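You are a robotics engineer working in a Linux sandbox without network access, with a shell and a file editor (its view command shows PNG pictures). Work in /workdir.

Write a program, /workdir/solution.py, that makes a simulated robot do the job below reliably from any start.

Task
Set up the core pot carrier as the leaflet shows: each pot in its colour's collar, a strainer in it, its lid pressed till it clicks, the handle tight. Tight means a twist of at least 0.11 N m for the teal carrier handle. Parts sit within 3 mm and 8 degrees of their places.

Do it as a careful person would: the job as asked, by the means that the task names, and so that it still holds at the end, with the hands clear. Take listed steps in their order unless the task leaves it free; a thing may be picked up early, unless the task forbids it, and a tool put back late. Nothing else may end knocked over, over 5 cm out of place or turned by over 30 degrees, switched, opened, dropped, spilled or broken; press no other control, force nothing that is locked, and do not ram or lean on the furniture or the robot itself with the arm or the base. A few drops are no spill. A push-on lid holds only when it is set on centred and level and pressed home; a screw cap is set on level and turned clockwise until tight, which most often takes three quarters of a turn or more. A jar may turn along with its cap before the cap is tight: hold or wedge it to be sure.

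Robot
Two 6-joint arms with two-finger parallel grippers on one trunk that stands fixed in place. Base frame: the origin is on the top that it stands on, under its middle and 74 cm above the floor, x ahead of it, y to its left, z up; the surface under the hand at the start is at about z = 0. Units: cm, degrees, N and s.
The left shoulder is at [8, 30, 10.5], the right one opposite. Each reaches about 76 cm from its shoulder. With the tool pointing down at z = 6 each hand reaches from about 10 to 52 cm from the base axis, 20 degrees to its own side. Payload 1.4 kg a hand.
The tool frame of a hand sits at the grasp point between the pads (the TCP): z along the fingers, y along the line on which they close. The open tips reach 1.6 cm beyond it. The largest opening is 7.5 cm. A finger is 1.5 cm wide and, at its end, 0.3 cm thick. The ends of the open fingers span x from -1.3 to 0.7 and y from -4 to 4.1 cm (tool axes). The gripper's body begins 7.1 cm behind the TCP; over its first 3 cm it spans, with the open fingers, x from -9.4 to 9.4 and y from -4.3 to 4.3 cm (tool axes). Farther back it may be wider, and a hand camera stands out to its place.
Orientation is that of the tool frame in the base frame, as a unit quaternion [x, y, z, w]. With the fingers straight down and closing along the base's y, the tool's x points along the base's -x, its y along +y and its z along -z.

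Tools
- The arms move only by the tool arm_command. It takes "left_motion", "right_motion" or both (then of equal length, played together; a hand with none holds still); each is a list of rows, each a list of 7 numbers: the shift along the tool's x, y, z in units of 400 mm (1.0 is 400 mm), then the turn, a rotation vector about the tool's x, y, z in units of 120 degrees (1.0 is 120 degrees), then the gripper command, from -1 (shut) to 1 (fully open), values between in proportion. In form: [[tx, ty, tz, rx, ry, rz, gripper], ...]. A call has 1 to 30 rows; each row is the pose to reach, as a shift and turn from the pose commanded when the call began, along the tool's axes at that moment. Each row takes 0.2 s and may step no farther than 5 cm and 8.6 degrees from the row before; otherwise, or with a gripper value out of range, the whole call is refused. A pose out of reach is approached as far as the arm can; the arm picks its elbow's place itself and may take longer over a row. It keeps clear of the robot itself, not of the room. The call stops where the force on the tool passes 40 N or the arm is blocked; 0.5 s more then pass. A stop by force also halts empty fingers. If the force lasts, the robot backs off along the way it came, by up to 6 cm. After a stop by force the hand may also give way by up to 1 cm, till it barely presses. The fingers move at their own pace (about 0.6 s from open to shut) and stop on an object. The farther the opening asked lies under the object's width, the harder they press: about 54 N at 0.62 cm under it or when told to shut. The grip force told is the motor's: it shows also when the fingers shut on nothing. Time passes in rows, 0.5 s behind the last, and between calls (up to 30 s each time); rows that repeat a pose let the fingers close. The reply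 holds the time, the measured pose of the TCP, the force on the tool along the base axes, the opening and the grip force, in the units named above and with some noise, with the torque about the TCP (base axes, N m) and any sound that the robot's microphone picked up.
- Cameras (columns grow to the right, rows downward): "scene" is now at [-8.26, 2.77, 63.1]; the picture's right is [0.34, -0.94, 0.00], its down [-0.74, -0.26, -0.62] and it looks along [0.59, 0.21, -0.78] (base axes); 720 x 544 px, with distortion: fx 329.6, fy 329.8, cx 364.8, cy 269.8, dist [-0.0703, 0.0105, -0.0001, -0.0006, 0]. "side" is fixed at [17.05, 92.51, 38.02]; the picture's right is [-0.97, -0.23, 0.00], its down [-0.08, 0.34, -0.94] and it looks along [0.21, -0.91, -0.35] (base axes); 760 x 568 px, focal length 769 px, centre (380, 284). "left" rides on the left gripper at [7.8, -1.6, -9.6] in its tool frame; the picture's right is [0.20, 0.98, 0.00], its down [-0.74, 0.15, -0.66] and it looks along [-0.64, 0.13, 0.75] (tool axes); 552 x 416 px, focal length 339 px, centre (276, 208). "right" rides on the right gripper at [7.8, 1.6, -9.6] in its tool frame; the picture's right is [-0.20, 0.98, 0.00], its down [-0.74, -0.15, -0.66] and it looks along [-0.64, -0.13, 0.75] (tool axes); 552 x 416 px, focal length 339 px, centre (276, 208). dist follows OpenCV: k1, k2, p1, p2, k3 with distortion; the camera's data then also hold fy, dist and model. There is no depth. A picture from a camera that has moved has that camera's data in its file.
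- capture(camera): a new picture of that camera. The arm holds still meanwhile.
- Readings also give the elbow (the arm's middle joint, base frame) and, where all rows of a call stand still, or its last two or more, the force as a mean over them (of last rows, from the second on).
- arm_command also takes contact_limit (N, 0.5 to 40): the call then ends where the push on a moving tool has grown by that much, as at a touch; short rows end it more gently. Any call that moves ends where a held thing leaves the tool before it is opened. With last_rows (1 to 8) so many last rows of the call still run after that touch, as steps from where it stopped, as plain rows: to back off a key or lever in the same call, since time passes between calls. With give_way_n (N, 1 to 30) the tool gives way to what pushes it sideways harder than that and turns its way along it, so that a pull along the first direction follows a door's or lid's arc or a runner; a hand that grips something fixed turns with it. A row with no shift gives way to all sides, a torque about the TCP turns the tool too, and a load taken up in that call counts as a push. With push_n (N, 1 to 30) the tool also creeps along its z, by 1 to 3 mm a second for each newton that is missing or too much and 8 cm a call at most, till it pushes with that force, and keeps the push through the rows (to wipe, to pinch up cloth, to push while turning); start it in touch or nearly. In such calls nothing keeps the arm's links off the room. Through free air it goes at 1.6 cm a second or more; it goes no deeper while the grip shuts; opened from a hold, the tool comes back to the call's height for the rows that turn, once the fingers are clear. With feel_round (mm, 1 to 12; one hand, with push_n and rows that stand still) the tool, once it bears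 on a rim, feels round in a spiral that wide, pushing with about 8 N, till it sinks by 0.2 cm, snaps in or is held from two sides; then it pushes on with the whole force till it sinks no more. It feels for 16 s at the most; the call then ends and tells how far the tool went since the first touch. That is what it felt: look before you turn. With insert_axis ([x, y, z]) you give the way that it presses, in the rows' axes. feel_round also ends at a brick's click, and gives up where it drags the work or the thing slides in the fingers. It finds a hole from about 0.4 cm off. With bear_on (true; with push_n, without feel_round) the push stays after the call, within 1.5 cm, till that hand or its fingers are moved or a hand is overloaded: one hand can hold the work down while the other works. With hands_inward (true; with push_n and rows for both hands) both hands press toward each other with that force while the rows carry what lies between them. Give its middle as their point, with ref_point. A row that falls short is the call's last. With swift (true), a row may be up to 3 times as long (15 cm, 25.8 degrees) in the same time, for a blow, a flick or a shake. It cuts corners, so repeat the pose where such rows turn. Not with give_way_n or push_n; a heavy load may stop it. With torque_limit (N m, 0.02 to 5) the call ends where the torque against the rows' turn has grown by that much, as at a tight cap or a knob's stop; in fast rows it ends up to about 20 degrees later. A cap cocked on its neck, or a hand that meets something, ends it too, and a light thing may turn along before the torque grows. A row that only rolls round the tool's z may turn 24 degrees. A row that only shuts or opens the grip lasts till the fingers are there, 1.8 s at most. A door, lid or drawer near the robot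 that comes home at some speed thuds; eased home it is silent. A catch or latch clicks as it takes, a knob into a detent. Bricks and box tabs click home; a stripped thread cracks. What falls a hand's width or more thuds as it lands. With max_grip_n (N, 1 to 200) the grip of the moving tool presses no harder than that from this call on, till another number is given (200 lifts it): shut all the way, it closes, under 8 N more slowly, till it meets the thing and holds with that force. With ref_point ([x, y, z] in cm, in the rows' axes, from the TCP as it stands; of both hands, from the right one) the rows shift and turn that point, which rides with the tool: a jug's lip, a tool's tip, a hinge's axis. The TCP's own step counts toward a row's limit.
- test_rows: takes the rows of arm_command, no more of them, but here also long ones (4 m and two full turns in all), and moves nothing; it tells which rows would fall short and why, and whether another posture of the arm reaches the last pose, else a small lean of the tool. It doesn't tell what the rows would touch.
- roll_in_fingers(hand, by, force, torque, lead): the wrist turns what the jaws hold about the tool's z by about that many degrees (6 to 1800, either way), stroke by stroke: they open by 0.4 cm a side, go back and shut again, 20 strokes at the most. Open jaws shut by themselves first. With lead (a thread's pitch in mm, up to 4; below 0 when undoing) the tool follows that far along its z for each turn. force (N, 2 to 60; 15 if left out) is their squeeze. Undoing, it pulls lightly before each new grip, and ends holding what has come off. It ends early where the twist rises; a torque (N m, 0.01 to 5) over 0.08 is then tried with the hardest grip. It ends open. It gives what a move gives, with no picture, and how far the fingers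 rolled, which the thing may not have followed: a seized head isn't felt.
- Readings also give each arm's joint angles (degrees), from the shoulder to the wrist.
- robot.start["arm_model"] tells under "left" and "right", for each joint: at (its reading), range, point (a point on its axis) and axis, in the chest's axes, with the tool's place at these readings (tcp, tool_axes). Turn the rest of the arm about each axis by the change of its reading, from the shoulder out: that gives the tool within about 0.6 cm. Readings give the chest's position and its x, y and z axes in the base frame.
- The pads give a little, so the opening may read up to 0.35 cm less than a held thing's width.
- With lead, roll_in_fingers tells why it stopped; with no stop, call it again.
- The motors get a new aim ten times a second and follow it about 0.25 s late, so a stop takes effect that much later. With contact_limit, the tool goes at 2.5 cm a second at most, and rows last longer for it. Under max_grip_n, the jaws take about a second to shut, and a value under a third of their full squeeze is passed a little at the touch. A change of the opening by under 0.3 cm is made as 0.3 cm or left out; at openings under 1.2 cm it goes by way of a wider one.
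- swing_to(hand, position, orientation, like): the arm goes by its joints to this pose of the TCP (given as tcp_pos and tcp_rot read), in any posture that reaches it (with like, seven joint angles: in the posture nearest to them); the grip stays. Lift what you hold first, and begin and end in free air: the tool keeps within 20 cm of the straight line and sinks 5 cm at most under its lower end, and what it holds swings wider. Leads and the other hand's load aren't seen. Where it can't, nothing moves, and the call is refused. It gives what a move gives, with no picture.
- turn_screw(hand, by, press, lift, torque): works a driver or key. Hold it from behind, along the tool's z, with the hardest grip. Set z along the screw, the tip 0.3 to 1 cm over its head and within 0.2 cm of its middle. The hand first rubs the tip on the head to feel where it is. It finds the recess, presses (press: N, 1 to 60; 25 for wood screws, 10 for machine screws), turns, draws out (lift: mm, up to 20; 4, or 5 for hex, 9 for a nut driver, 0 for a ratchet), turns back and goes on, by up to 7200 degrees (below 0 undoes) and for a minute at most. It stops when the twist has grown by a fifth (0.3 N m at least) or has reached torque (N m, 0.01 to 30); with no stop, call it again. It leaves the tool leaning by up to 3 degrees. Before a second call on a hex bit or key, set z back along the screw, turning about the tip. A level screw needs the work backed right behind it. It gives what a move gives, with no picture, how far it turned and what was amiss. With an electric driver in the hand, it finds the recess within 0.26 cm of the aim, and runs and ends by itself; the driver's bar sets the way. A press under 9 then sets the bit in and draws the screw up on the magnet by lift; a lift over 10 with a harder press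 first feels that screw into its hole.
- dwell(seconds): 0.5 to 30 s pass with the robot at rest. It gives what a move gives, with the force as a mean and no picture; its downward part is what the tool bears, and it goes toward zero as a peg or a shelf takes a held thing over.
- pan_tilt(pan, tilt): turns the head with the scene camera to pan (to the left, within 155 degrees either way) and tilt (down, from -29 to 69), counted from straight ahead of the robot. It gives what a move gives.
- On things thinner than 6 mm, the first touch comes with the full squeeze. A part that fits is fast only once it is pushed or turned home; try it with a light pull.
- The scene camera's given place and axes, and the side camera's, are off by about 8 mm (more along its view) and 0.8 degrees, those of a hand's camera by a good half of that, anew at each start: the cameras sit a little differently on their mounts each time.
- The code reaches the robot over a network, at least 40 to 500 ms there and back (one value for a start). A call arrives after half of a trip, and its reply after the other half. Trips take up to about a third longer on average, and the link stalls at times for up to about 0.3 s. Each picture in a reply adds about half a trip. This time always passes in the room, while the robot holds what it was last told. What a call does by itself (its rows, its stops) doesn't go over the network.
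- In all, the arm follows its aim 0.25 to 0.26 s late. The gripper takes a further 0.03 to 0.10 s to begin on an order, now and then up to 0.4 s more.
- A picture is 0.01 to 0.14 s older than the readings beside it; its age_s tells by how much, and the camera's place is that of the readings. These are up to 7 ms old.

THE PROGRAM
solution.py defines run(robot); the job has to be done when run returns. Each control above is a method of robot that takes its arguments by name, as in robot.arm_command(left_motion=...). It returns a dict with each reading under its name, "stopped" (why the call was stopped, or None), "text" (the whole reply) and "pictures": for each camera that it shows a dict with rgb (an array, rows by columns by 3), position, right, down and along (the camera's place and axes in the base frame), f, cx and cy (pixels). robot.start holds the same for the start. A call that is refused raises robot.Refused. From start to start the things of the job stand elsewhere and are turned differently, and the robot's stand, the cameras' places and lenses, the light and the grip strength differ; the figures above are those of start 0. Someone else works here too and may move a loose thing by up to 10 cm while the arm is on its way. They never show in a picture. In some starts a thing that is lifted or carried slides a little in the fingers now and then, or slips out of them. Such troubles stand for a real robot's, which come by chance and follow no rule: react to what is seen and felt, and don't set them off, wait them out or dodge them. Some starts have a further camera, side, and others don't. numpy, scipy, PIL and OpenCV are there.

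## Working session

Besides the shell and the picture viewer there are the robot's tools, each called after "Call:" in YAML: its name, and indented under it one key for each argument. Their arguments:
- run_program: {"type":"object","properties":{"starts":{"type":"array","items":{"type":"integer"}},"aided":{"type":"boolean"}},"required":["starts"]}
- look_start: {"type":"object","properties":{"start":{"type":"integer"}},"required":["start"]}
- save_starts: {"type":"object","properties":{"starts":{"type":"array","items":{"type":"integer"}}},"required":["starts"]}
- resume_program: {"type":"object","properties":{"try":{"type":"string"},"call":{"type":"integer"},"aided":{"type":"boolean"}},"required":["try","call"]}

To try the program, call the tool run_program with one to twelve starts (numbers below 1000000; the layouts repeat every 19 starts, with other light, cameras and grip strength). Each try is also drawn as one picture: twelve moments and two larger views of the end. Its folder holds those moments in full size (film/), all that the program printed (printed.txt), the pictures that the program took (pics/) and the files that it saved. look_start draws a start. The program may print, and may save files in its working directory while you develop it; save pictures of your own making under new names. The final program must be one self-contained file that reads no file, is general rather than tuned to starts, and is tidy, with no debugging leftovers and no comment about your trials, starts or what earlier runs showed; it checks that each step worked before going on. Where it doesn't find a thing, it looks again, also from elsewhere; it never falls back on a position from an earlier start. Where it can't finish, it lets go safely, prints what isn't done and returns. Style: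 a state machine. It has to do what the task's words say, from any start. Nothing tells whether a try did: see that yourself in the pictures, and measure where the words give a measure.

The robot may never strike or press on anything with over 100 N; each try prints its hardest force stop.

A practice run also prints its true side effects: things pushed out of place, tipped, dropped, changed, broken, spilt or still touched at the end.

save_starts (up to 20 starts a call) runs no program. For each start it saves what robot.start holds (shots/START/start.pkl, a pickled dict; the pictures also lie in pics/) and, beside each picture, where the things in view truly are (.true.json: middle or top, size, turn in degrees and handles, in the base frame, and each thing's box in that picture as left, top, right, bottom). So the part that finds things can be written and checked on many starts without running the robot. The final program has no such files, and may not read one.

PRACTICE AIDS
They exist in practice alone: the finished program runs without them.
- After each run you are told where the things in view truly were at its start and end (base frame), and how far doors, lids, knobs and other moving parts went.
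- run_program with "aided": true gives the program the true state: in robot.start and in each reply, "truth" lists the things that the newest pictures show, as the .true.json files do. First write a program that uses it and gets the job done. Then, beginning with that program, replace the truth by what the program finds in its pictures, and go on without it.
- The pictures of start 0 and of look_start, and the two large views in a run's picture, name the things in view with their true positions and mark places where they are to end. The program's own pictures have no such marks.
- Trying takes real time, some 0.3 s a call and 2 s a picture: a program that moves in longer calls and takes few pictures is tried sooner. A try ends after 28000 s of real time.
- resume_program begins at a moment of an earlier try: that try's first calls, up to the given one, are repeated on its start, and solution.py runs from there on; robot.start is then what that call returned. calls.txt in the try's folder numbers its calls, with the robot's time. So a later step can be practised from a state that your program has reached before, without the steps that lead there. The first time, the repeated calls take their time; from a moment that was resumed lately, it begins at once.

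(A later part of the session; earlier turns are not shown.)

```bash
cd /workdir && cat src/g_job.py
```

```text
# ---------------------------------------------------------------------------------------------- the job

CENTRE = "centre"
STEPS = [(kind, colour) for kind in SHAPES for colour in COLOURS] + [("handle", CENTRE)]
GRIP = dict(pot=14.0, strainer=14.0, lid=14.0, handle=25.0)  # N
# Heights of a part's foot: as it arrives over the carrier, as it enters its seat, and as it is let go.
HOVER = dict(pot=5.0, strainer=6.9, lid=7.3, handle=6.3)
ENTRY = dict(pot=COLLAR_TOP, strainer=POT_RIM, lid=POT_RIM, handle=STUD_TOP)
LET_GO = dict(pot=SEAT["pot"], strainer=2.25, lid=3.85, handle=1.6)
PRESS_LIMIT = 33.0  # N
TWIST = 0.15  # N m
VIEWS = (dict(), dict(roll=55, lean=5), dict(roll=-55, lean=25))
MOST_TRIES, MOST_LOOKS, MOST_TROUBLES = 16, 18, 20


class Job:
    """The state machine: each state is a method that gives the next state."""

    def __init__(self, robot):
        self.bench = Bench(robot)
        self.planner = Planner(self.bench)
        self.link, self.arms, self.disc = self.bench.link, self.bench.arms, self.bench.disc
        self.part = self.move = self.lessons = self.unseen = None
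        self.looks = self.troubles = self.clicks = 0

    def run(self):
        state = self.survey
        while state:
            try:
                state = state()
            except (Stopped, self.link.robot.Refused):
                self.troubles += 1
                state = self.recover if self.troubles < MOST_TROUBLES else self.finish if self.troubles < MOST_TROUBLES + 3 else None
        for kind, berth in self.pending():
            print(f"Not done: {kind} ({berth})")

    # ---- helpers

    def pending(self):
        """The leaflet's steps that are still to do, in their order."""
        parts = [self.bench.seated(*step) for step in STEPS]
        return [step for step, part in zip(STEPS, parts) if not (part and part.fast)]

    def arms_near(self, place):
        return sorted(self.arms, key=lambda arm: span(arm.chain.base, place))

    def park(self, arm):
        if not arm.parked:
            arm.follow(self.planner.route(arm, arm.park, arm.opening))

    def travel(self, arm, pose, opening=None):
        for other in self.arms:
            if other is not arm:
                self.park(other)
        path = self.planner.route(arm, arm.angles_for(pose), max(arm.opening, opening or 0))
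        arm.follow(path, opening=opening, rest=1)

    def inspect(self, target, arms=None, **how):
        """Looks at a place with the camera of the first arm that can, and takes in all that it shows."""
        for arm in arms or self.arms_near(target):
            pose = self.planner.viewpoint(arm, target, **how)
            if pose:
                self.travel(arm, pose, None if arm.held else WIDE)
                view = self.bench.look(arm.camera, fingers=arm.fingers_seen < 3 and not arm.held)
                self.bench.sweep(view)
                return view
        return None

    def overview(self, target):
        for arm in self.arms:
            self.park(arm)
        sight = target - self.bench.scene.pose().p
        tilt = np.degrees(np.arctan2(-sight[2], span(sight, 0 * UP)))
        self.link.call("pan_tilt", pan=float(np.clip(bearing(sight), -90, 90)), tilt=float(np.clip(tilt, 40, 68)))
        self.link.call("dwell", seconds=0.5)
        view = self.bench.look(self.bench.scene)
        self.bench.chart(view)
        self.bench.sweep(view)

    def seat_of(self, kind, berth, height):
        """The place, at a height, on the axis that a part of the kind is to have."""
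        if berth == CENTRE:
            return at_height(self.disc.pose().p, height)
        pot = self.bench.seated("pot", berth)
        return at_height(pot.pose().p if pot and kind != "pot" else self.disc.pose()(collar_offset(berth)), height)

    def hand_for(self, foot, axis=UP):
        """The hand's pose, turned as planned, that holds the part along the axis with its foot at that place."""
        R, local = self.move.leave.hand.R, self.part.local
        R = turn_onto(R @ local.axis, axis) @ R
        return Pose(R, foot - R @ local.p)

    def over_seat(self, height):
        foot = self.seat_of(self.part.kind, self.move.berth, height)
        return self.move.arm.tipped(self.hand_for(foot), foot)

    def off_seat(self):
        return span(self.part.pose().p, self.seat_of(self.part.kind, self.part.berth or self.move.berth, 0))

    def taking_stance(self):
        """The planned hold on the part where it is now believed to be, or None if that no longer suits."""
        move, part, planned = self.move, self.part, self.move.take.part
        tilt = posture(np.degrees(np.arctan2(-planned.R[2, 0], planned.R[2, 2])))
        if not part.known or span(part.pose().p, planned.p) > 1.5 or angle_between(part.pose().axis, planned.axis) > 30:
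            return None
        frame = max(level_frames(part.pose(), part.height, tilt), key=lambda frame: np.trace(frame.R.T @ planned.R))
        stance = self.planner.stance(move.arm, [frame], planned.inverse() @ move.take.hand, move.opening, [part])
        return stance if np.isfinite(stance.cost) else None

    def watch_carrier(self, view, berth):
        found = self.bench.find_disc(view)
        for part in self.bench.parts:
            guide = part.kind == "lid" if berth == CENTRE else part.kind == "pot" and part.berth == berth
            if found and guide and part.berth and part is not self.part:
                self.bench.confirm(view, part)
        return found

    def watch(self):
        """Looks at the held part, which may have slid, and at where it is to go; tells whether both were seen."""
        bench, part, view = self.bench, self.part, self.bench.look(self.move.arm.camera)
        lever = np.block([[np.eye(3), -skew(part.local.p - 0.8 * UP)], [np.zeros((3, 3)), np.eye(3)]])
        slide = lever @ spread((0.35, 0.02, 0.8), (1, 8, 1)) @ lever.T
        bench.belief.loosen(part.slot, 0.004 * slide)
        found = not self.move.berth or self.watch_carrier(view, self.move.berth)
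        return bench.recover(view, part, slide) and found

    def jostle(self, share=1.0):
        """Allows for the carrier having been nudged."""
        self.bench.belief.loosen(self.disc.slot, share ** 2 * spread((0.04, 0.04, 0), (0, 0, 0.4)))

    def let_go(self, opening, parent, local, doubt):
        self.move.arm.held = None
        self.part.put(parent, local, doubt)
        self.move.arm.jaws(opening)

    def sits_well(self, part):
        return (self.off_seat() < 0.35 and part.tilt < 12
                and part.pose().p[2] < SEAT[part.kind] + dict(pot=0.45, strainer=0.6, lid=0.75, handle=0.75)[part.kind])

    def unseat(self, part, seen):
        """Takes a part on the carrier for a loose one again."""
        self.bench.belief.attach(part, None)
        part.berth, part.fast, part.known, part.vague = None, False, seen, not seen
        self.bench.refill()

    # ---- states

    def survey(self):
        """Clears the view and finds the table and what is on it."""
        bench = self.bench
        if not len(bench.places):
            view = bench.view(self.link.robot.start["pictures"]["scene"], bench.scene)
            bench.chart(view)
            bench.sweep(view)
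        for arm in self.arms:
            arm.follow(np.linspace(arm.true, self.planner.raised(arm, arm.true, 3), 4), opening=WIDE)
            arm.follow(np.linspace(arm.true, arm.tucked(arm.true[0]), 8))
            arm.park = self.planner.parking(arm)
        places = [35 * heading(angle) for angle in (0.0, 40.0, -40.0)]
        for place in [self.disc.pose().p] * self.disc.known + places:
            self.overview(place)
            if self.disc.known:
                return self.choose
        for place in places:
            self.inspect(place, distance=34, lowest=18)
            if self.disc.known:
                return self.choose
        return self.finish

    def calibrate(self):
        """Shows the disc to each hand's camera from several sides, which tells where the hands truly are."""
        if self.lessons is None:
            views = (dict(distance=30, lowest=15),) + VIEWS[1:]
            self.lessons = [(arm, how) for arm in self.arms_near(self.disc.pose().p)[::-1] for how in views]
        arm, how = self.lessons.pop(0)
        self.inspect(self.disc.middle(), [arm], **how)
        return self.choose

    def choose(self):
        """Picks the next part and plans its move."""
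        bench, pending = self.bench, self.pending()
        if not self.disc.known:
            return self.survey
        if self.lessons != []:
            return self.calibrate
        if not pending:
            return self.verify
        kind = pending[0][0]
        berths = [berth for other, berth in pending if other == kind]
        parts = [part for part in bench.parts if part.kind == kind and not part.fast]
        if max(part.tries for part in parts) > MOST_TRIES:
            return self.finish
        self.part = next((part for part in parts if part.berth), None)
        if self.part:
            self.part.tries += 1
            return self.check
        self.part = min(parts, key=lambda part: (part.known, not part.vague))
        if not any(part.known for part in parts) or (self.part.vague and not self.part.known and self.looks < 4):
            return self.search
        base = self.arms_near(self.disc.pose().p)[0].chain.base
        part = self.part = min((part for part in parts if part.known), key=lambda part: span(part.middle(), base) + 20 * part.stuck
                               - 30 * (span(part.middle(), self.disc.pose().p) < DISC_RADIUS + 1 or part.vague))
        part.tries += 1
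        berth = part.colour or max(berths, key=lambda berth: span(self.seat_of(kind, berth, 0), base))
        self.move = None if part.vague else self.planner.next_move(part, berth, self.seat_of(kind, berth, LET_GO[kind]))
        return self.approach if self.move else self.examine

    def search(self):
        """Takes one more look for a missing part, where it most likely is and hasn't been looked for."""
        bench, part = self.bench, self.part
        if self.looks % (MOST_LOOKS // 2) == 0:
            self.unseen = bench.usable.copy()
        self.looks += 1
        part.vague |= self.looks > 4
        near = np.exp(-0.5 * (span(bench.grid, part.middle()) / 8) ** 2) * part.pose().p.any()
        odds = self.unseen * (np.where(bench.bare, 0.15, 1.0) + 20 * near)
        odds = cv2.GaussianBlur(np.float32(odds), (0, 0), 6 / MAP_STEP) * self.unseen
        target = bench.grid[np.unravel_index(odds.argmax(), odds.shape)]
        if self.looks % 4 == 2:
            self.overview(target)
        else:
            view = self.inspect(target, distance=28, lowest=14, **VIEWS[self.looks // 4 % 3])
            self.unseen &= span(bench.grid, target) > 5
            if view:
                shown = view.sample(cv2.erode(view.clear, np.ones((41, 41), np.uint8), borderValue=0), view.project(bench.grid)) > 0.5
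                self.unseen &= ~(shown & (span(bench.grid, view.pose.p) < 30))
        return self.choose if self.looks < MOST_LOOKS or part.known else self.finish

    def examine(self):
        """Looks closely at a part whose posture is unsure or for which no move was found."""
        part = self.part
        part.stuck += not part.vague
        self.inspect(part.middle(), distance=22, lowest=10, **VIEWS[(part.tries - 1) % 3])
        return self.choose

    def approach(self):
        """Hovers over the part and checks that it is still there and can be reached."""
        move, bench = self.move, self.bench
        self.travel(move.arm, move.take.hand.shifted(LIFT * UP), move.opening)
        view = bench.look(move.arm.camera)
        if self.part not in bench.sweep(view):
            return self.examine if self.part.known else self.choose
        return self.grasp if self.taking_stance() else self.choose

    def grasp(self):
        move, bench, part, arm = self.move, self.bench, self.part, self.move.arm
        arm.glide(self.taking_stance().hand, 1.2)
        view = bench.look(arm.camera)
        if bench.recover(view, part, spread((0.4, 0.4, 0.05), 1), 0.45) or bench.in_view(view, part) < 0.4:
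            arm.jaws(0, max_grip_n=GRIP[part.kind])
            if -0.6 < arm.opening - 2 * part.radius < 0.3:
                bench.belief.attach(part, arm)
                slope = np.degrees(np.arctan2(part.local.axis[0], part.local.axis[2]))
                part.local = Pose(about(1, slope), part.local.p * (1, 0, 1))
                bench.belief.loosen(part.slot, spread(0.02, (0.3, 0.7, 0.3)), (1, 0, 1, 0, 1, 0))
                arm.held, self.looks, self.clicks = part, 0, self.link.clicks
                arm.rise(LIFT)
                return self.carry if move.berth else self.set_down
            arm.jaws(move.opening)
        arm.rise(LIFT)
        part.vague = True
        return self.examine

    def set_down(self):
        """Leaves the held part on a bare place."""
        move, bench, part, arm = self.move, self.bench, self.part, self.move.arm
        rest = move.leave.part
        high = rest.p + LIFT * UP
        self.travel(arm, arm.tipped(self.hand_for(high, rest.axis), high))
        self.watch()
        arm.glide(self.hand_for(rest.p + 0.8 * UP, rest.axis), 1.0)
        self.watch()
        arm.glide(self.hand_for(rest.p, rest.axis), 0.3)
        middle, tilt = at_height(part.middle(), 0), angle_between(rest.axis, UP)
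        doubt = spread((0.3, 0.3, 0.01), 0.02) if posture(tilt) != 90 else spread((0.5, 0.5, 0.1), 4)
        self.let_go(move.opening, None, part.resting(middle, bearing(rest.axis), posture(tilt)), doubt)
        arm.rise(LIFT)
        part.vague = not bench.find_again(bench.look(arm.camera), part)
        return self.choose

    def put_away(self):
        """Finds a bare place for a held part that can't be seated as it is held."""
        move = self.move
        move.berth, move.leave = None, self.planner.putting_away(move.arm, self.part)
        return self.set_down if move.leave else self.finish

    def carry(self):
        """Brings the held part over its seat."""
        move, part, arm = self.move, self.part, self.move.arm
        move.tries += 1
        foot = self.seat_of(part.kind, move.berth, LET_GO[part.kind])
        move.leave = self.planner.leaving(arm, part, part.local.inverse(), move.berth, foot)
        if not np.isfinite(move.leave.cost) or move.tries > 4:
            return self.put_away
        self.travel(arm, self.over_seat(HOVER[part.kind]))
        if not self.watch():
            if not self.inspect(self.disc.middle(), [arm], distance=30, lowest=15) or move.tries > 1:
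                self.overview(self.disc.pose().p)
            return self.carry
        return self.align if self.off_seat() < 1.5 and part.pose().p[2] > HOVER[part.kind] - 1.5 else self.carry

    def align(self):
        """Lowers the held part in steps, by sight, to just over its seat."""
        part, arm = self.part, self.move.arm
        for gap in (1.3, 0.45, 0.3, 0.3):
            arm.glide(self.over_seat(ENTRY[part.kind] + gap), 0.8)
            if not self.watch() or self.off_seat() > 1.0:
                arm.rise(HOVER[part.kind] - ENTRY[part.kind] - gap)
                return self.carry
            if gap < 1 and self.off_seat() < 0.07:
                break
        return self.insert

    def insert(self):
        """Lowers the part into its seat; where it bears on a rim, it is moved round in a small spiral."""
        part, arm = self.part, self.move.arm
        goal = self.over_seat(LET_GO[part.kind])
        arm.glide(goal, 0.4)
        if arm.hand.p[2] > goal.p[2] + 0.35 and part.kind != "lid":
            turns = np.linspace(0, 2, 17)
            spiral = heading(360 * turns) * 0.14 * turns[:, None] + 0.3 * UP
            arm.follow(arm.chain.inverse(np.tile(goal.R, (len(turns) + 1, 1, 1)), goal.p + np.vstack([spiral, 0 * UP])), 0.25, rest=1)
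            self.jostle(4)
        self.jostle()
        if arm.hand.p[2] < goal.p[2] + (0.7 if part.kind == "lid" else 0.35):
            self.watch()
            if self.off_seat() < 0.35 and part.pose().p[2] < max(ENTRY[part.kind] - 0.4, LET_GO[part.kind] + 0.7 * (part.kind == "lid")):
                return self.release
        arm.glide(self.over_seat(HOVER[part.kind]), 0.8)
        return self.carry

    def release(self):
        part, arm, berth = self.part, self.move.arm, self.move.berth
        local = upright(at_height(self.disc.pose().inverse()(self.seat_of(part.kind, berth, 0)), SEAT[part.kind]))
        part.berth = berth
        self.bench.refill()
        if part.kind == "handle":
            arm.held = None
            part.put(self.disc, local, spread((0.03, 0.03, 0.3), 1))
            return self.screw
        self.let_go(2 * part.radius + 0.7, self.disc, local, spread((0.06, 0.06, 0.3), 2))
        arm.rise(LIFT)
        return self.check

    def check(self):
        """Makes sure by sight that a part which was left on the carrier sits in its seat."""
        bench, part = self.bench, self.part
        arm = min(self.arms, key=lambda arm: span(arm.hand.p, part.middle()))
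        seen = False
        for how in (None,) * bool(span(arm.hand.p, part.middle()) < 3) + VIEWS:
            view = bench.look(arm.camera) if how is None else self.inspect(part.middle(), **how)
            if view and self.watch_carrier(view, part.berth) and bench.recover(view, part, spread((0.4, 0.4, 0.9), (10, 10, 1))):
                if self.sits_well(part):
                    part.fast = part.kind in ("pot", "strainer") or (part.kind == "lid" and self.link.clicks > self.clicks)
                    return self.choose if part.fast else self.press if part.kind == "lid" else self.regrip
                if seen:
                    break
                seen = True
        self.unseat(part, seen)
        return self.choose

    def press(self):
        """Presses on the middle of a lid with shut fingertips, harder and harder, till it clicks."""
        lid = self.part
        move = self.move = self.planner.pressing(lid)
        if not move:
            return self.finish
        arm = move.arm
        self.travel(arm, move.take.hand.shifted(1.5 * UP), 0.0)
        view = self.bench.look(arm.camera)
        if not self.watch_carrier(view, lid.berth) or span(lid.pose().p, move.take.part.p) > 1:
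            return self.choose
        top = move.take.hand.shifted(lid.pose().p - move.take.part.p)
        arm.glide(top.shifted(0.15 * UP), 0.6)
        idle = arm.force[2]
        for depth in np.arange(0.7, 4.0, 0.35):
            arm.glide(top.shifted(-depth * UP), 0.2)
            if self.link.clicks > self.clicks or arm.force[2] - idle > PRESS_LIMIT:
                break
        arm.glide(top.shifted(0.3 * UP), 0.6, rest=0)
        arm.glide(top.shifted(3.0 * UP), 1.2)
        self.jostle()
        if self.link.clicks == self.clicks:
            lid.stuck += 1
            if lid.stuck % 2 == 0:
                self.unseat(lid, True)
            return self.choose
        lid.fast = True
        lid.put(self.disc, upright(at_height(lid.local.p, SEAT["lid"])), spread((0.05, 0.05, 0.03), 0.5))
        return self.choose

    def regrip(self):
        return self.finish

    def screw(self):
        return self.finish

    def verify(self):
        return self.finish

    def recover(self):
        """After a stopped move: notes a part that was lost, and gets the hands clear."""
        bench = self.bench
        self.jostle(10)
        for arm in self.arms:
            part = arm.held
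            if part and arm.empty:
                arm.held = None
                part.put(None, upright(at_height(part.middle(), 0)), ANYWHERE)
                part.known, part.vague, self.looks = False, True, 0
            elif not part and arm.grip == -1 and arm.opening > 0.5:
                arm.jaws(arm.opening + 1.0)
            if not arm.parked:
                arm.rise(3.0)
        if self.move and self.move.arm.held:
            return self.carry if self.move.berth else self.put_away
        return self.choose

    def finish(self):
        """Sets down what is still held and takes the hands away."""
        for arm in self.arms:
            if arm.held:
                stance = self.planner.putting_away(arm, arm.held)
                if stance:
                    self.travel(arm, stance.hand.shifted(LIFT * UP))
                    arm.glide(stance.hand, 0.6)
                arm.held = None
            if arm.grip == -1 and arm.opening > 0.5:
                arm.jaws(arm.opening + 1.2)
                arm.rise(LIFT)
            self.park(arm)
        return None


def run(robot):
    Job(robot).run()
```

```bash
cd /workdir && cat dev/z_debug.py dev/mkstate.py dev/replay.py dev/lib.py dev/p3.py dev/p4.py; ls runs dev
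```

```text
# ---- debug layer
import pickle as _pk, time as _tm, traceback as _tb, re as _re
np.set_printoptions(precision=2,suppress=True,linewidth=200)
_OUT=open(globals().get('NOTES','notes.txt'),'w'); _LOG=[]; _S=dict(t=0,pic=0,truth=None,n=0)
def say(*a): print(*a,file=_OUT,flush=True)
def _strip(r):
    r=dict(r); r['pictures']={k:{a:b for a,b in p.items() if a!='rgb'} for k,p in r.get('pictures',{}).items()}; return r
_call=Link.call
def _c(self,control,**kw):
    if not _LOG: _LOG.append(('start',{},self.robot.start))
    try: r=_call(self,control,**kw)
    except Exception as e:
        say('   REFUSED',control,repr(e)[:200]); _LOG.append((control,kw,repr(e))); raise
    _S['n']+=1; _LOG.append((control,kw,_strip(r))); _S['t']=r.get('time_s',_S['t'])
    if control=='capture': _S['pic']+=1; _S['truth']=r.get('truth'); say('  #%d pic %d %s'%(_S['n'],_S['pic'],kw['camera']))
    elif control=='test_rows':
        if 'short' in r['text']: say('  #%d test'%_S['n'],r['text'][:160])
    else:
        side='left' if 'left_motion' in kw or kw.get('hand')=='left' else 'right'; a=self.arms[side=='right']
        extra=[l for l in r['text'].split('\n') if not _re.match(r'\s*(time_s|left_|right_|chest|head|truth|left joints|right joints)',l)]
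        say('  #%d t%.1f %s %s n%d'%(_S['n'],_S['t'],control[:3],side[0],len(kw.get(side+'_motion',[]))),a.hand.p,'F',a.force,'Tz',r[side+'_torque'][2],'w',a.opening,'g',r[side+'_grip_force'],r['stopped'] or '',r.get('heard') or '',' '.join(extra)[:260])
    return r
Link.call=_c
_conf=Bench.confirm; _meas=Bench.measure
def _m(self,view,thing,start=None):
    f=_meas(self,view,thing,start); _S['fit']=f; _S['step']=f.pose.step_from(thing.pose()); return f
Bench.measure=_m
def _cf(self,view,thing,start=None,least=0.5):
    ok=_conf(self,view,thing,start,least); f=_S['fit']; st=_S['step']
    job=_S.get('job'); mv=job and job.move
    if (view.camera is not self.scene) and (thing is self.disc or (mv and thing is mv.part) or thing.parent is not None or not ok or f.surprise>15):
        say('      %s %s sup %.2f/%d chi %.0f'%('ok ' if ok else 'BAD',thing,f.support,f.count,f.surprise),'step',st[:3],np.degrees(st[3:]).round(1),'at',thing.pose().p,'tilt %.1f'%angle_between(thing.pose().axis,UP),*(('loc',thing.local.p) if thing.parent else ()),*(('miss',(thing.pose().p-job.seat_of(thing.kind,mv.berth,0))[:2]) if mv and mv.berth and thing is mv.arm.held else ()))
    return ok
Bench.confirm=_cf
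def _wrap(name):
    fn=getattr(Job,name)
    def w(self):
        _S['job']=self; mv=self.move
        say('%s t%.0f'%(name.upper(),_S['t']),*((mv.part,mv.arm.side,'->',mv.berth or mv.leave.part.p,'cost %.1f'%mv.cost,'take',mv.arm.chain.inverse(mv.take.hand.R,mv.take.hand.p).round(0),'lean %.0f'%angle_between(mv.take.hand.axis,-UP),'leave',mv.arm.chain.inverse(mv.leave.hand.R,mv.leave.hand.p).round(0)) if name=='approach' else (self.part,)))
        t=_tm.process_time(); r=fn(self)
        if _tm.process_time()-t>3: say('   cpu %.1f'%(_tm.process_time()-t))
        if name=='calibrate':
            for a in self.arms: say('   ',a.side,a.errors[:6],a.errors[12:],np.sqrt(np.diag(a.belief.P)[a.slot[:6]]),'mount',a.camera.local.step_from(a.mount)[:3],a.fingers_seen)
            say('   known',[str(p) for p in self.bench.parts if not p.known])
        return r
    w.__name__=name; setattr(Job,name,w)
import inspect as _ins
_names=list(Job.__dict__)
for _n in _names[_names.index('survey'):]:
    if _ins.isfunction(Job.__dict__[_n]) and Job.__dict__[_n].__code__.co_argcount==1 and _n not in('watch',): _wrap(_n)
_run=run
def run(robot):
    try: _run(robot)
    except BaseException:
        say(_tb.format_exc()); print(_tb.format_exc()[-150:])
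    finally:
        if 'NOTES' not in globals(): _pk.dump(_LOG,open('log.pkl','wb'))
        say('END t%.0f'%_S['t'])
# ---- checkpoints
import io as _io, zlib as _zl, base64 as _b64
def _dumps(job):
    G=globals()
    class P(_pk.Pickler):
        def persistent_id(s,o):
            if isinstance(o,type) and G.get(o.__name__) is o and o.__name__!='Rotation': return ('cls',o.__name__)
            if o is job.link.robot: return ('robot',0)
            if o is job.bench.grid: return ('grid',0)
    f=_io.BytesIO(); P(f).dump(job); return _zl.compress(f.getvalue())
def _loads(b,robot):
    G=globals()
    class U(_pk.Unpickler):
        def persistent_load(s,i): return G[i[1]] if i[0]=='cls' else robot if i[0]=='robot' else level_grid((25,0),90,MAP_STEP)
    return U(_io.BytesIO(_zl.decompress(b))).load()
# python mkstate.py RUN CALL -> runs/RUN/ck_CALL.bin : the job as it stands just before the call after CALL
import sys; sys.path.insert(0,'/workdir/dev')
from replay import *
run,stop=sys.argv[1],int(sys.argv[2])
def patch(ns):
    s=open('/workdir/dev/z_debug.py').read(); exec(s[s.index('# ---- checkpoints'):],ns)
ns=replay(run,stop,patch=patch)
open(f'/workdir/runs/{run}/ck_{stop}.bin','wb').write(ns['_dumps'](ns['_S']['job'])); print(open('/workdir/tmp/replay.txt').read()[-300:])
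# replays a recorded run through the present code; hooks: fn(job, view, picno)
from lib import *
import lib, glob, os
class End(BaseException): pass
def load(run):
    L=pickle.load(open(f'/workdir/runs/{run}/log.pkl','rb'))
    files=[f for f in sorted(glob.glob(f'/workdir/runs/{run}/pics/*.png'),key=lambda f:int(os.path.basename(f).split('_')[0])) if not os.path.basename(f).startswith('000')]
    k=0
    for c,kw,r in L[1:]:
        if isinstance(r,dict):
            for cam,p in r['pictures'].items(): p['file']=files[k]; assert cam in files[k],(cam,files[k]); k+=1; p['no']=k
    return L
def rgb(p): return cv2.imread(p['file'])[...,::-1].copy()
class Robot:
    class Refused(Exception): pass
    def __init__(s,run,stop=10**9): s.L=load(run); s.start=s.L[0][2]; s.k=0; s.stop=stop
    def __getattr__(s,name):
        def f(**kw):
            s.k+=1
            if s.k>=len(s.L) or s.k>s.stop: raise End('log end')
            c,k0,r=s.L[s.k]
            if c!=name or k0.get('camera')!=kw.get('camera') or (('left_motion' in k0)!=('left_motion' in kw)): raise End('diverged at %d: %s vs %s'%(s.k,c,name))
            if isinstance(r,str): raise s.Refused(r)
            r=dict(r); r['pictures']={c:dict(p,rgb=rgb(p)) for c,p in r['pictures'].items()}; s.last=r
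            return r
        return f
def replay(run,stop=10**9,own=True,patch=None):
    """own: use the run's own solution.py; gives the namespace, with SNAP[picno]=(view, poses)"""
    ns={'NOTES':'/workdir/tmp/replay.txt'}
    src=open(f'/workdir/runs/{run}/solution.py').read() if own else '\n'.join(open(f).read() for f in sorted(glob.glob('/workdir/src/[a-y]_*.py')))+open('/workdir/dev/z_debug.py').read()
    exec(compile(src,'sol','exec'),ns)
    if patch: patch(ns)
    rb=Robot(run,stop); ns['RB']=rb; ns['run'](rb); return ns
def snapshots(run):
    """state of the belief just before the call after each picture"""
    out=[]
    def patch(ns):
        old=ns['Link'].call; look=ns['Bench'].look; cur={}
        def lk(self,camera,*a,**k):
            v=look(self,camera,*a,**k); cur.update(b=self,cam=camera,p=ns['RB'].L[ns['RB'].k][2]['pictures'][camera.name],truth=ns['RB'].last.get('truth')); return v
        def call(self,control,**kw):
            if cur:
                b=cur['b']; P=lambda q:(q.R,q.p); arm=cur['cam'].parent
                out.append(dict(pic=cur['p'],truth=cur['truth'],cam=P(cur['cam'].pose()),name=cur['cam'].name,gains=cur['cam'].balance.gains,arms=[(a.true,a.opening,a.angles) for a in b.arms],
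                  things=[(t.kind,t.colour,t.berth,'held' if t.parent in b.arms else 'seated' if t.parent else 'loose',P(t.pose())) for t in b.parts+[b.disc] if t.known])); cur.clear()
            return old(self,control,**kw)
        ns['Link'].call=call; ns['Bench'].look=lk
    replay(run,patch=patch); pickle.dump(out,open(f'/workdir/runs/{run}/snap.pkl','wb')); return out
if __name__=='__main__':
    import sys
    print(len(snapshots(sys.argv[1]))); print(open('/workdir/tmp/replay.txt').read()[-300:])
import glob as _g
for _f in sorted(_g.glob('/workdir/src/[a-y]_*.py')): exec(compile(open(_f).read(),_f,'exec'))
import pickle, json, time
from base import show
np.set_printoptions(precision=3,suppress=True,linewidth=170)
def campose(p):
    u,s,vt=np.linalg.svd(np.array([p['right'],p['down'],p['along']],float).T); return Pose(u@vt,p['position'])
def toolpose(rd,side): return Pose(Rotation.from_quat(rd[side+'_tcp_rot']).as_matrix(),rd[side+'_tcp_pos'])
def drawfit(view,rgb,items,s=1,screens=()):
    return show(rgb,[visible_edges(view,d,p,screens)[1] for d,p in items],None,s)
def sheet(ims,f,cols=3):
    ims=list(ims)
    while len(ims)%cols: ims.append(ims[0]*0)
    cv2.imwrite(f,np.vstack([np.hstack(ims[i:i+cols]) for i in range(0,len(ims),cols)]))
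def plot(series,title='',w=330,h=260):
    im=np.full((h,w,3),255,np.uint8); X=np.concatenate([s[0] for s in series]); Y=np.concatenate([s[1] for s in series])
    x0,x1,y0,y1=X.min(),X.max()+1e-9,Y.min(),Y.max()+1e-9; f=lambda x,y:(int(8+(x-x0)/(x1-x0)*(w-16)),int(h-18-(y-y0)/(y1-y0)*(h-40)))
    cv2.line(im,f(x0,0),f(x1,0),(200,200,200)); cv2.line(im,f(0,y0),f(0,y1),(200,200,200))
    for (x,y),c in zip(series,[(0,0,220),(200,0,0),(0,150,0),(0,0,0),(200,0,200),(0,160,200)]):
        for a,b in zip(x,y): cv2.circle(im,f(a,b),2,c,-1)
    cv2.putText(im,'%s y %.2f..%.2f'%(title,y0,y1),(4,13),0,0.42,(0,0,0)); cv2.putText(im,'x %.2f..%.2f'%(x0,x1),(4,h-4),0,0.42,(0,0,0)); cv2.rectangle(im,(0,0),(w-1,h-1),(0,0,0)); return im
STEPS[:]=STEPS[-1:]
def _swing(job,start,a0,a1,push,**opt):
    arm=job.move.arm; pivot=job.disc.pose().p
    R=about(2,np.linspace(a0,a1,13))
    arm.follow(arm.chain.inverse(R@start.R,pivot+R@(start.p-pivot)-push*UP),spin=4,**opt)
def _ins(self):
    say('PROBE insert'); arm=self.move.arm; part=self.part; b=self.bench
    for h in (2.0,1.7,1.4,1.1,0.8):
        arm.glide(self.over_seat(h),0.3,rest=3); say('   cmd',h,'foot',part.pose().p-self.disc.pose().p)
        v=b.look(arm.camera); f=b.measure(v,part); say('   seen',f.pose.p-self.disc.pose().p,f.support)
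    over=self.link.robot.start['right_tcp_pos'][2]>12.3
    say('   mode over' if over else '   mode limit')
    foot=max(part.pose().p[2],1.3); start=self.over_seat(foot); arm.held=None; part.berth=CENTRE
    part.put(self.disc,upright((0,0,foot)),spread((0.03,0.03,0.3),1))
    S=self.move.leave.stroke; stops=0
    for k in range(8):
        a=0
        try:
            if over:
                for a in np.arange(0,S,20): _swing(self,start,-a,-a-20,0.8,rest=2)
            else: _swing(self,start,0,-S,0.8,rest=0,torque_limit=0.15)
        except Stopped as e: say('   STOP',e); stops+=1
        a=float(wrap(bearing(arm.hand.R[:,1])-bearing(start.R[:,1]))); say('   turned',a)
        now=arm.hand
        _swing(self,start,a,a,0.0,rest=2)
        arm.jaws(4.0)
        _swing(self,start,a,0,0.0,rest=1)
        v=b.look(arm.camera); self.jostle(5); b.find_disc(v); b.belief.loosen(part.slot,spread((0.02,0.02,0.1),0.5)); b.confirm(v,part)
        say('   disc yaw',bearing(self.disc.pose().R[:,0]),'handle',part.local.p,part.tilt)
        if stops>=3 or k==7: break
        grip=grip_on(part,0,angle_between(start.axis,-UP),False)
        start=Pose(self.move.leave.part.R,part.pose().p)@grip
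        arm.glide(start,0.5); arm.jaws(0,max_grip_n=25)
    arm.rise(4); self.inspect(self.disc.middle(),[arm],distance=22,lean=30)
    self.link.call('capture',camera='scene')
    return None
Job.insert=_ins
def _swing(job,start,a0,a1,push,spin=4,**opt):
    arm=job.move.arm; pivot=job.disc.pose().p
    R=about(2,np.linspace(a0,a1,13))
    arm.follow(arm.chain.inverse(R@start.R,pivot+R@(start.p-pivot)-push*UP),spin=spin,**opt)
def run(robot):
    try:
        self=job=_loads(open('/workdir/runs/011_start9/ck_133.bin','rb').read(),robot); _S['job']=job
        b=job.bench; arm=job.move.arm; part=job.part; stops=0
        arm.note(robot.start) if 'right_tcp_pos' in robot.start else None
        arm.command=arm.read; arm.command_known=False; part.local=upright((0,0,1.3))
        v=b.look(arm.camera); b.find_disc(v); b.confirm(v,part)
        for k in range(3):
            start=Pose(self.move.leave.part.R,part.pose().p)@grip_on(part,0,0,False)
            arm.glide(start,0.5); arm.jaws(0,max_grip_n=(36,50,200)[k])
            try:
                if MODE=='over':
                    for a in np.arange(0,120,15): _swing(self,start,-a,-a-15,(1.4,2.2,3.0)[k],rest=2); say('      at',float(wrap(bearing(arm.hand.R[:,1])-bearing(start.R[:,1]))))
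                else: arm.glide(start.shifted(-0.9*UP),0.5,rest=0); _swing(self,start,0,-120,0.9,spin=4.7,rest=0,torque_limit=MODE)
            except Stopped as e: say('   STOP',e); stops+=1; self.link.call('dwell',seconds=0.6)
            a=float(wrap(bearing(arm.hand.R[:,1])-bearing(start.R[:,1]))); say('   turned',a)
            _swing(self,start,a,a,0.0,rest=2)
            arm.jaws(4.0)
            _swing(self,start,a,0,0.0,spin=8,rest=1)
            v=b.look(arm.camera); self.jostle(8); b.find_disc(v); b.belief.loosen(part.slot,spread((0.02,0.02,0.2),0.5)); b.confirm(v,part)
            say('   disc yaw',bearing(self.disc.pose().R[:,0]),'handle',part.local.p,part.tilt)
            if stops>=3: break
        arm.rise(4); self.inspect(self.disc.middle(),[arm],distance=22,lean=30)
    except BaseException:
        say(_tb.format_exc()); print(_tb.format_exc()[-300:])
    finally: _pk.dump(_LOG,open('log.pkl','wb'))
MODE='over'
dev:
base.py
exp_head.py
fake.py
geo1.py
lib.py
mkstate.py
p1.py
p2.py
p3.py
p4.py
replay.py
t1.py
t10.py
t11.py
t12.py
t13.py
t14.py
t15.py
t16.py
t2.py
t3.py
t4.py
t5.py
t6.py
t7.py
t8.py
t9.py
z_debug.py

runs:
002_start15
003_start0
004_start1
004_start13
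004_start6
004_start8
005_start0
006_start1
007_start1
008_start0
008_start1
009_start1
010_start1
010_start2
010_start3
010_start4
011_start0
011_start4
011_start8
011_start9
012_start9
013_start9
014_start9
```

View /workdir/start0/pics/000_scene.png

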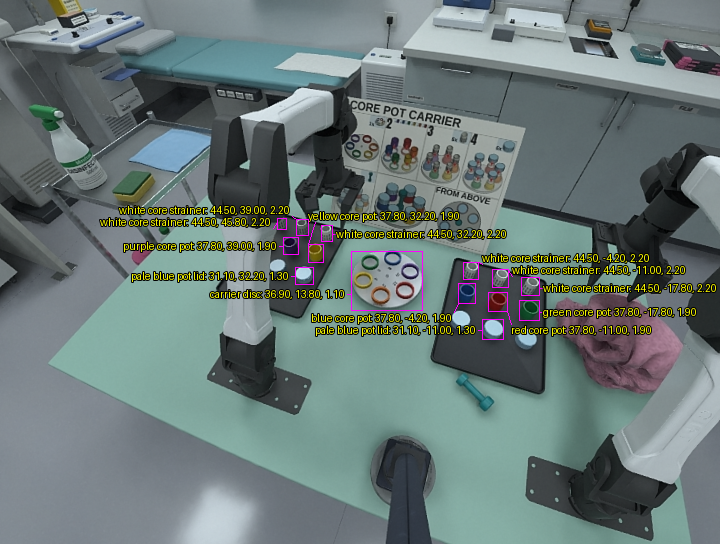

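```bash
cd /workdir && ls runs/011_start9 runs/011_start8 && head -150 runs/011_start9/notes.txt | cut -c1-230
```

```text
runs/011_start8:
calls.txt
film
film.png
log.pkl
notes.txt
pics
printed.txt
solution.py

runs/011_start9:
calls.txt
ck_133.bin
film
film.png
log.pkl
notes.txt
pics
printed.txt
solution.py
SURVEY t0 None
  #1 t2.5 arm l n1 [38.84 29.7  13.31] F [-2.3  0.  -2.9] Tz 0.02 w 7.49 g 0.0   
  #2 t4.0 arm l n4 [34.   29.95 20.23] F [3.3 0.1 3.8] Tz 0.01 w 7.49 g 0.1   
  #3 t5.0 arm r n1 [ 38.98 -29.79  14.1 ] F [-5.2  0.7 -3.7] Tz -0.04 w 7.49 g 0.1   
  #4 t6.5 arm r n4 [ 33.79 -30.04  19.92] F [ 1.9 -0.2  2.2] Tz -0.02 w 7.49 g 0.0   
  #5 t7.8 arm l n2 [33.9  33.74 20.05] F [-3.9 -1.9 -4.5] Tz 0.0 w 7.49 g 0.1   
  #6 t11.2 arm r n13 [ 14.74 -56.85  20.03] F [ 1.  -4.6  4. ] Tz 0.07 w 7.49 g 0.1   
  #7 t12.4 pan r n0 [ 14.77 -56.83  20.02] F [ 0.6 -0.5 -0.1] Tz 0.0 w 7.49 g 0.1   
  #8 t13.7 dwe r n0 [ 14.77 -56.83  20.02] F [0.6 0.1 0.2] Tz 0.0 w 7.49 g 0.1   
  #9 pic 1 scene
   cpu 3.0
CHOOSE t14 None
CALIBRATE t14 None
  #10 t19.3 arm l n16 [20.24 -9.57 14.91] F [-1.5  2.7 -1.7] Tz -0.01 w 7.49 g 0.1   
  #11 pic 2 left
      ok  disc sup 0.89/706 chi 4 step [ 1.64  1.47 -0.86] [ 2.2 -0.7 -1.5] at [ 26.68 -20.58  -0.  ] tilt 0.0
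    left [-1.56 -0.26 -0.16 -0.8   0.54 -2.95] [0.06 0.08 0.84 2.2 ] [0.55 1.58 1.52 0.77 0.41 0.66] mount [ 0.67  0.25 -0.62] 1
    right [0. 0. 0. 0. 0. 0.] [0.1 0.1 0.9 2.2] [2. 2. 2. 2. 2. 2.] mount [0. 0. 0.] 0
   known []
CHOOSE t19 None
CALIBRATE t19 None
  #12 t22.4 arm l n8 [ 28.74 -11.69  12.01] F [-1.3  1.7 -1.3] Tz 0.04 w 7.49 g 0.1   
  #13 pic 3 left
      ok  disc sup 0.90/726 chi 2 step [-0.17  0.07 -0.17] [0.2 0.3 0. ] at [ 26.8  -20.48   0.  ] tilt 0.0
    left [-1.39  0.47  0.23 -1.43  0.67 -2.78] [-0.05  0.14  0.96  2.29] [0.45 1.25 1.42 0.56 0.22 0.49] mount [ 0.65  0.26 -0.66] 2
    right [0. 0. 0. 0. 0. 0.] [0.1 0.1 0.9 2.2] [2. 2. 2. 2. 2. 2.] mount [0. 0. 0.] 0
   known []
CHOOSE t22 None
CALIBRATE t22 None
  #14 t26.7 arm l n15 [ 18.46 -16.84  12.08] F [ 1.7 -7.   2.9] Tz -0.02 w 7.49 g 0.1   
  #15 pic 4 left
      ok  disc sup 0.92/718 chi 9 step [-0.18 -0.16  0.29] [-0.4  0.2 -0.2] at [ 26.85 -20.54   0.  ] tilt 0.0
    left [-1.28 -1.16  0.22 -1.43  0.81 -2.65] [0.12 0.1  1.3  2.04] [0.4  0.79 1.36 0.47 0.11 0.37] mount [ 0.66  0.22 -0.64] 3
    right [0. 0. 0. 0. 0. 0.] [0.1 0.1 0.9 2.2] [2. 2. 2. 2. 2. 2.] mount [0. 0. 0.] 0
   known []
CHOOSE t27 None
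CALIBRATE t27 None
  #16 t31.6 arm l n18 [33.92 33.86 20.06] F [3.1 0.  2.8] Tz 0.1 w 7.49 g 0.0   
  #17 t35.8 arm r n17 [ 16.34 -22.18  15.08] F [ 0.7 -0.8  0.9] Tz -0.01 w 7.49 g 0.0   
  #18 pic 5 right
      ok  disc sup 0.91/676 chi 3 step [0.63 1.96 0.1 ] [ 1.9 -0.7  0.6] at [ 26.85 -20.43  -0.  ] tilt 0.0
    left [-1.31 -1.44  0.5  -1.58  0.79 -2.6 ] [0.13 0.13 1.26 2.11] [0.34 0.77 1.35 0.46 0.11 0.37] mount [ 0.67  0.22 -0.64] 3
    right [-1.54 -0.91  0.1   2.39  1.08 -0.96] [0.09 0.11 0.98 2.2 ] [0.62 0.76 1.24 0.47 0.34 0.81] mount [-0.72 -0.13  0.59] 1
   known []
CHOOSE t36 None
CALIBRATE t36 None
  #19 t38.8 arm r n8 [ 20.98 -16.96  11.99] F [-0.6 -1.2 -0.1] Tz 0.02 w 7.49 g 0.1   
  #20 pic 6 right
      ok  disc sup 0.94/644 chi 3 step [-0.05 -0.06  0.01] [ 0.2  0.4 -0.2] at [ 26.83 -20.4   -0.  ] tilt 0.0
    left [-1.32 -1.52  0.53 -1.6   0.78 -2.58] [0.13 0.13 1.28 2.1 ] [0.27 0.75 1.34 0.46 0.11 0.36] mount [ 0.67  0.23 -0.64] 3
    right [-1.16 -0.63  0.11  2.47  1.3  -0.56] [0.08 0.09 1.06 2.15] [0.44 0.67 1.23 0.3  0.25 0.59] mount [-0.68 -0.18  0.63] 2
   known []
CHOOSE t39 None
CALIBRATE t39 None
  #21 t43.5 arm r n17 [ 21.07 -27.59  11.92] F [ 0.6 -0.1  1.2] Tz -0.01 w 7.49 g 0.0   
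  #22 pic 7 right
      ok  disc sup 0.90/721 chi 4 step [-0.23  0.09 -0.11] [-0.2  0.2 -0.1] at [ 26.97 -20.25  -0.  ] tilt 0.0
    left [-1.07 -1.81  0.81 -1.75  0.78 -2.45] [0.14 0.15 1.27 2.17] [0.17 0.72 1.33 0.45 0.11 0.34] mount [ 0.67  0.24 -0.64] 3
    right [-1.4   0.13  0.27  2.36  1.04 -0.91] [-0.01 -0.    0.42  2.13] [0.35 0.37 1.14 0.21 0.13 0.43] mount [-0.65 -0.15  0.66] 3
   known []
CHOOSE t44 None
EXAMINE t44 handle
  #23 t48.2 arm r n17 [ 28.8  -46.29  19.89] F [ 2.2 -0.2  2. ] Tz 0.06 w 7.49 g 0.0   
  #24 t52.5 arm r n18 [  5.6  -42.58  10.2 ] F [-0.8 -1.4  1.2] Tz 0.02 w 7.49 g 0.1   
  #25 pic 8 right
CHOOSE t52 handle
APPROACH t52 handle right -> [  7. -62.   0.] cost 3.7 take [-134.  -35.  104.  171.  -28.  -70.] lean 29 leave [-121.   24.  129.  198.  -58.   69.]
  #26 t60.0 arm r n27 [ -0.93 -42.77   6.1 ] F [-1.  -1.5  0.9] Tz 0.0 w 4.39 g 0.0   
  #27 pic 9 right
      ok  handle sup 0.69/227 chi 1 step [-0.03 -0.07 -0.01] [ 0.4  0.3 -1.1] at [  2.46 -49.12   1.28] tilt 88.7
GRASP t60 handle
  #28 t62.1 arm r n5 [ -1.11 -43.21   2.83] F [-0.5 -0.3  3.4] Tz 0.01 w 4.39 g 0.1   
  #29 pic 10 right
      ok  handle sup 0.74/180 chi 5 step [ 0.08 -0.14 -0.17] [-0.  -0.  -0.1] at [  2.7  -49.02   1.33] tilt 88.9
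  #30 t64.9 arm r n2 [ -0.78 -42.86   2.52] F [-0.2 -0.3  0.7] Tz -0.02 w 2.52 g 20.9   
  #31 t66.4 arm r n4 [ -0.63 -42.62   6.32] F [ 1.  -0.7 -1.9] Tz -0.01 w 2.52 g 20.6   
SET_DOWN t66 handle
  #32 t70.3 arm r n16 [  5.45 -50.3   18.65] F [-0.2  1.6  0. ] Tz 0.06 w 2.52 g 21.1   
  #33 t74.3 arm r n16 [  6.12 -61.57  10.88] F [-0.7  0.3  0.6] Tz 0.0 w 2.5 g 26.6   
  #34 pic 11 right
      ok  handle sup 0.54/129 chi 4 step [0.02 0.24 0.13] [ 2.  -1.1  0.1] at [  7.02 -61.73   3.97] tilt 2.3 loc [-5.5  -0.21  4.25]
  #35 t76.6 arm r n5 [  6.3  -61.55   7.64] F [0.1 0.  0.4] Tz -0.02 w 2.5 g 27.1   
  #36 pic 12 right
      ok  handle sup 0.54/130 chi 0 step [ 0.02 -0.   -0.07] [ 0.4 -0.1 -0. ] at [  7.12 -61.83   0.7 ] tilt 0.9 loc [-5.54 -0.22  4.29]
  #37 t78.7 arm r n4 [  6.18 -61.57   7.19] F [0.5 1.  1.7] Tz 0.03 w 2.5 g 26.6   
  #38 t80.1 arm r n2 [  6.23 -61.55   7.1 ] F [ 1.  -0.4  1.7] Tz -0.01 w 4.39 g 0.1   
  #39 t81.6 arm r n4 [  6.18 -61.57  11.01] F [ 0.5 -0.1 -1.4] Tz 0.01 w 4.39 g 0.1   
  #40 pic 13 right
      ok  handle sup 0.75/174 chi 2 step [ 0.05 -0.   -0.28] [1.  1.3 0. ] at [  7.07 -61.94  -0.  ] tilt 0.0
CHOOSE t82 handle
APPROACH t82 handle right -> centre cost 2.0 take [-88.  21.  99. 180.   0.   2.] lean 0 leave [ 34.  -4.  99. 180.  -0. -56.]
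  #41 t88.0 arm r n23 [  7.06 -61.8   11.27] F [-0.6 -6.9  1. ] Tz 0.02 w 4.39 g 0.1   
  #42 pic 14 right
      ok  handle sup 0.65/210 chi 5 step [ 0.18 -0.29 -0.09] [0.2 0.7 0.1] at [  7.13 -62.03  -0.  ] tilt 0.0
GRASP t88 handle
  #43 t90.1 arm r n5 [  7.28 -61.85   7.4 ] F [-0.2  1.9  1. ] Tz 0.03 w 4.39 g 0.1   
  #44 pic 15 right
      ok  handle sup 0.74/223 chi 2 step [ 0.05 -0.07 -0.11] [0.6 0.6 0.1] at [  7.14 -62.07  -0.  ] tilt 0.0
  #45 t93.1 arm r n2 [  7.29 -61.84   7.26] F [-0.4  1.2 -0.8] Tz 0.03 w 2.52 g 21.2   
  #46 t94.6 arm r n4 [  7.28 -61.98  11.21] F [ 1.2  1.3 -1.2] Tz -0.03 w 2.52 g 21.6   
CARRY t95 handle
  #47 t98.7 arm r n16 [ 29.29 -43.2   13.05] F [-2.9  2.3 -2.7] Tz -0.02 w 2.52 g 21.9   
  #48 t102.6 arm r n16 [ 26.79 -20.64  13.55] F [0.5 0.3 0.8] Tz -0.01 w 2.52 g 20.9   
  #49 pic 16 right
      ok  disc sup 0.98/348 chi 6 step [-0.22  0.03  0.04] [0.  0.3 0.1] at [ 26.73 -20.24   0.  ] tilt 0.0
      ok  handle sup 0.68/174 chi 3 step [ 0.22 -0.02 -0.04] [-0.1 -1.7 -0. ] at [ 27.02 -20.58   6.47] tilt 1.7 loc [-0.11 -0.19  7.1 ] miss [ 0.29 -0.34]
ALIGN t103 handle
  #50 t104.9 arm r n5 [ 26.71 -20.34  10.44] F [ 0.  -0.5  0.3] Tz -0.03 w 2.52 g 21.2   
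  #51 pic 17 right
      ok  disc sup 0.97/343 chi 3 step [-0.02 -0.05  0.  ] [ 0.1  0.1 -0.2] at [ 26.73 -20.23   0.  ] tilt 0.0
      ok  handle sup 0.71/173 chi 0 step [ 0.02  0.11 -0.19] [ 0.  -0.1 -0. ] at [ 26.63 -20.15   3.3 ] tilt 0.0 loc [-0.13 -0.2   7.16] miss [-0.11  0.08]
  #52 t106.7 arm r n2 [ 26.77 -20.44   9.71] F [ 0.1  0.4 -0.3] Tz 0.0 w 2.52 g 21.2   
  #53 pic 18 right
      ok  disc sup 0.98/345 chi 1 step [-0.   -0.04  0.02] [ 0.1  0.1 -0.1] at [ 26.74 -20.22   0.  ] tilt 0.0
      ok  handle sup 0.73/174 chi 0 step [ 0.01  0.07 -0.13] [-0. -0. -0.] at [ 26.68 -20.24   2.54] tilt 0.1 loc [-0.15 -0.2   7.19] miss [-0.06 -0.02]
PROBE insert
  #54 t109.0 arm r n5 [ 26.72 -20.38   9.23] F [0.6 0.3 0. ] Tz 0.01 w 2.52 g 21.1   
   cmd 2.0 foot [-0.03  0.01  2.04]
  #55 pic 19 right
   seen [-0.05  0.12  1.9 ] 0.7047842617692619
  #56 t111.2 arm r n5 [ 26.81 -20.39   9.04] F [-0.2  0.3  3.6] Tz -0.02 w 2.5 g 20.9   
   cmd 1.7 foot [0.08 0.01 1.85]
  #57 pic 20 right
   seen [-0.02  0.05  1.79] 0.7098096726257677
  #58 t113.3 arm r n5 [ 26.8  -20.32   9.  ] F [0.  0.2 4.5] Tz -0.04 w 2.5 g 21.0   
   cmd 1.4 foot [0.07 0.09 1.81]
  #59 pic 21 right
   seen [-0.03  0.1   1.8 ] 0.7287874887155932
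  #60 t115.4 arm r n5 [ 26.82 -20.37   8.98] F [-0.2  1.2  7.7] Tz -0.02 w 2.5 g 26.2   
   cmd 1.1 foot [0.11 0.03 1.79]
  #61 pic 22 right
   seen [-0.01  0.04  1.79] 0.7394974287166152
  #62 t117.5 arm r n5 [ 26.82 -20.37   8.95] F [ 0.3  2.  10.1] Tz -0.01 w 2.5 g 26.5   
   cmd 0.8 foot [0.15 0.05 1.76]
  #63 pic 23 right
   seen [0.04 0.02 1.82] 0.5637844884118368
   mode limit
  #64 t123.1 arm r n16 [ 26.69 -20.31   8.94] F [1.2 0.2 4.7] Tz 0.09 w 2.47 g 26.0   
  #65 t127.6 arm r n15 [ 26.69 -20.22   8.92] F [2.7 0.6 6.9] Tz 0.06 w 2.5 g 27.3   
   turned -119.83159237762885
  #66 t128.9 arm r n3 [ 26.69 -20.2    8.96] F [2.1 1.9 1. ] Tz 0.02 w 2.5 g 27.4   
  #67 t130.2 arm r n2 [ 26.67 -20.22   8.96] F [-0.8 -0.1 -0.9] Tz -0.01 w 4.01 g 0.1   
  #68 t134.0 arm r n15 [ 26.6  -20.24   8.77] F [0.3 0.1 0.2] Tz -0.03 w 4.01 g 0.0   
  #69 t137.9 arm r n16 [ 26.76 -20.42   8.95] F [ 0.9  0.1 -0.2] Tz -0.02 w 4.01 g 0.0   
  #70 pic 24 right
      ok  disc sup 0.96/331 chi 1 step [-0.09  0.06  0.02] [ 0.1  0.  -0.1] at [ 26.66 -20.17   0.  ] tilt 0.0
      ok  centre handle sup 0.73/223 chi 0 step [ 0.01  0.05 -0.03] [-0.2  0.2  0. ] at [ 26.67 -20.16   1.82] tilt 0.1 loc [-0.01 -0.    1.82]
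   disc yaw -161.6182543425225 handle [-0.01 -0.    1.82] 0.14730984512009287
  #71 t139.4 arm r n2 [ 26.63 -20.33   9.14] F [2.3 1.6 0.7] Tz 0.0 w 4.01 g 0.0   
  #72 t141.3 arm r n2 [ 26.77 -20.33   9.1 ] F [-1.7  0.4 -1.3] Tz 0.03 w 2.5 g 21.2   
```

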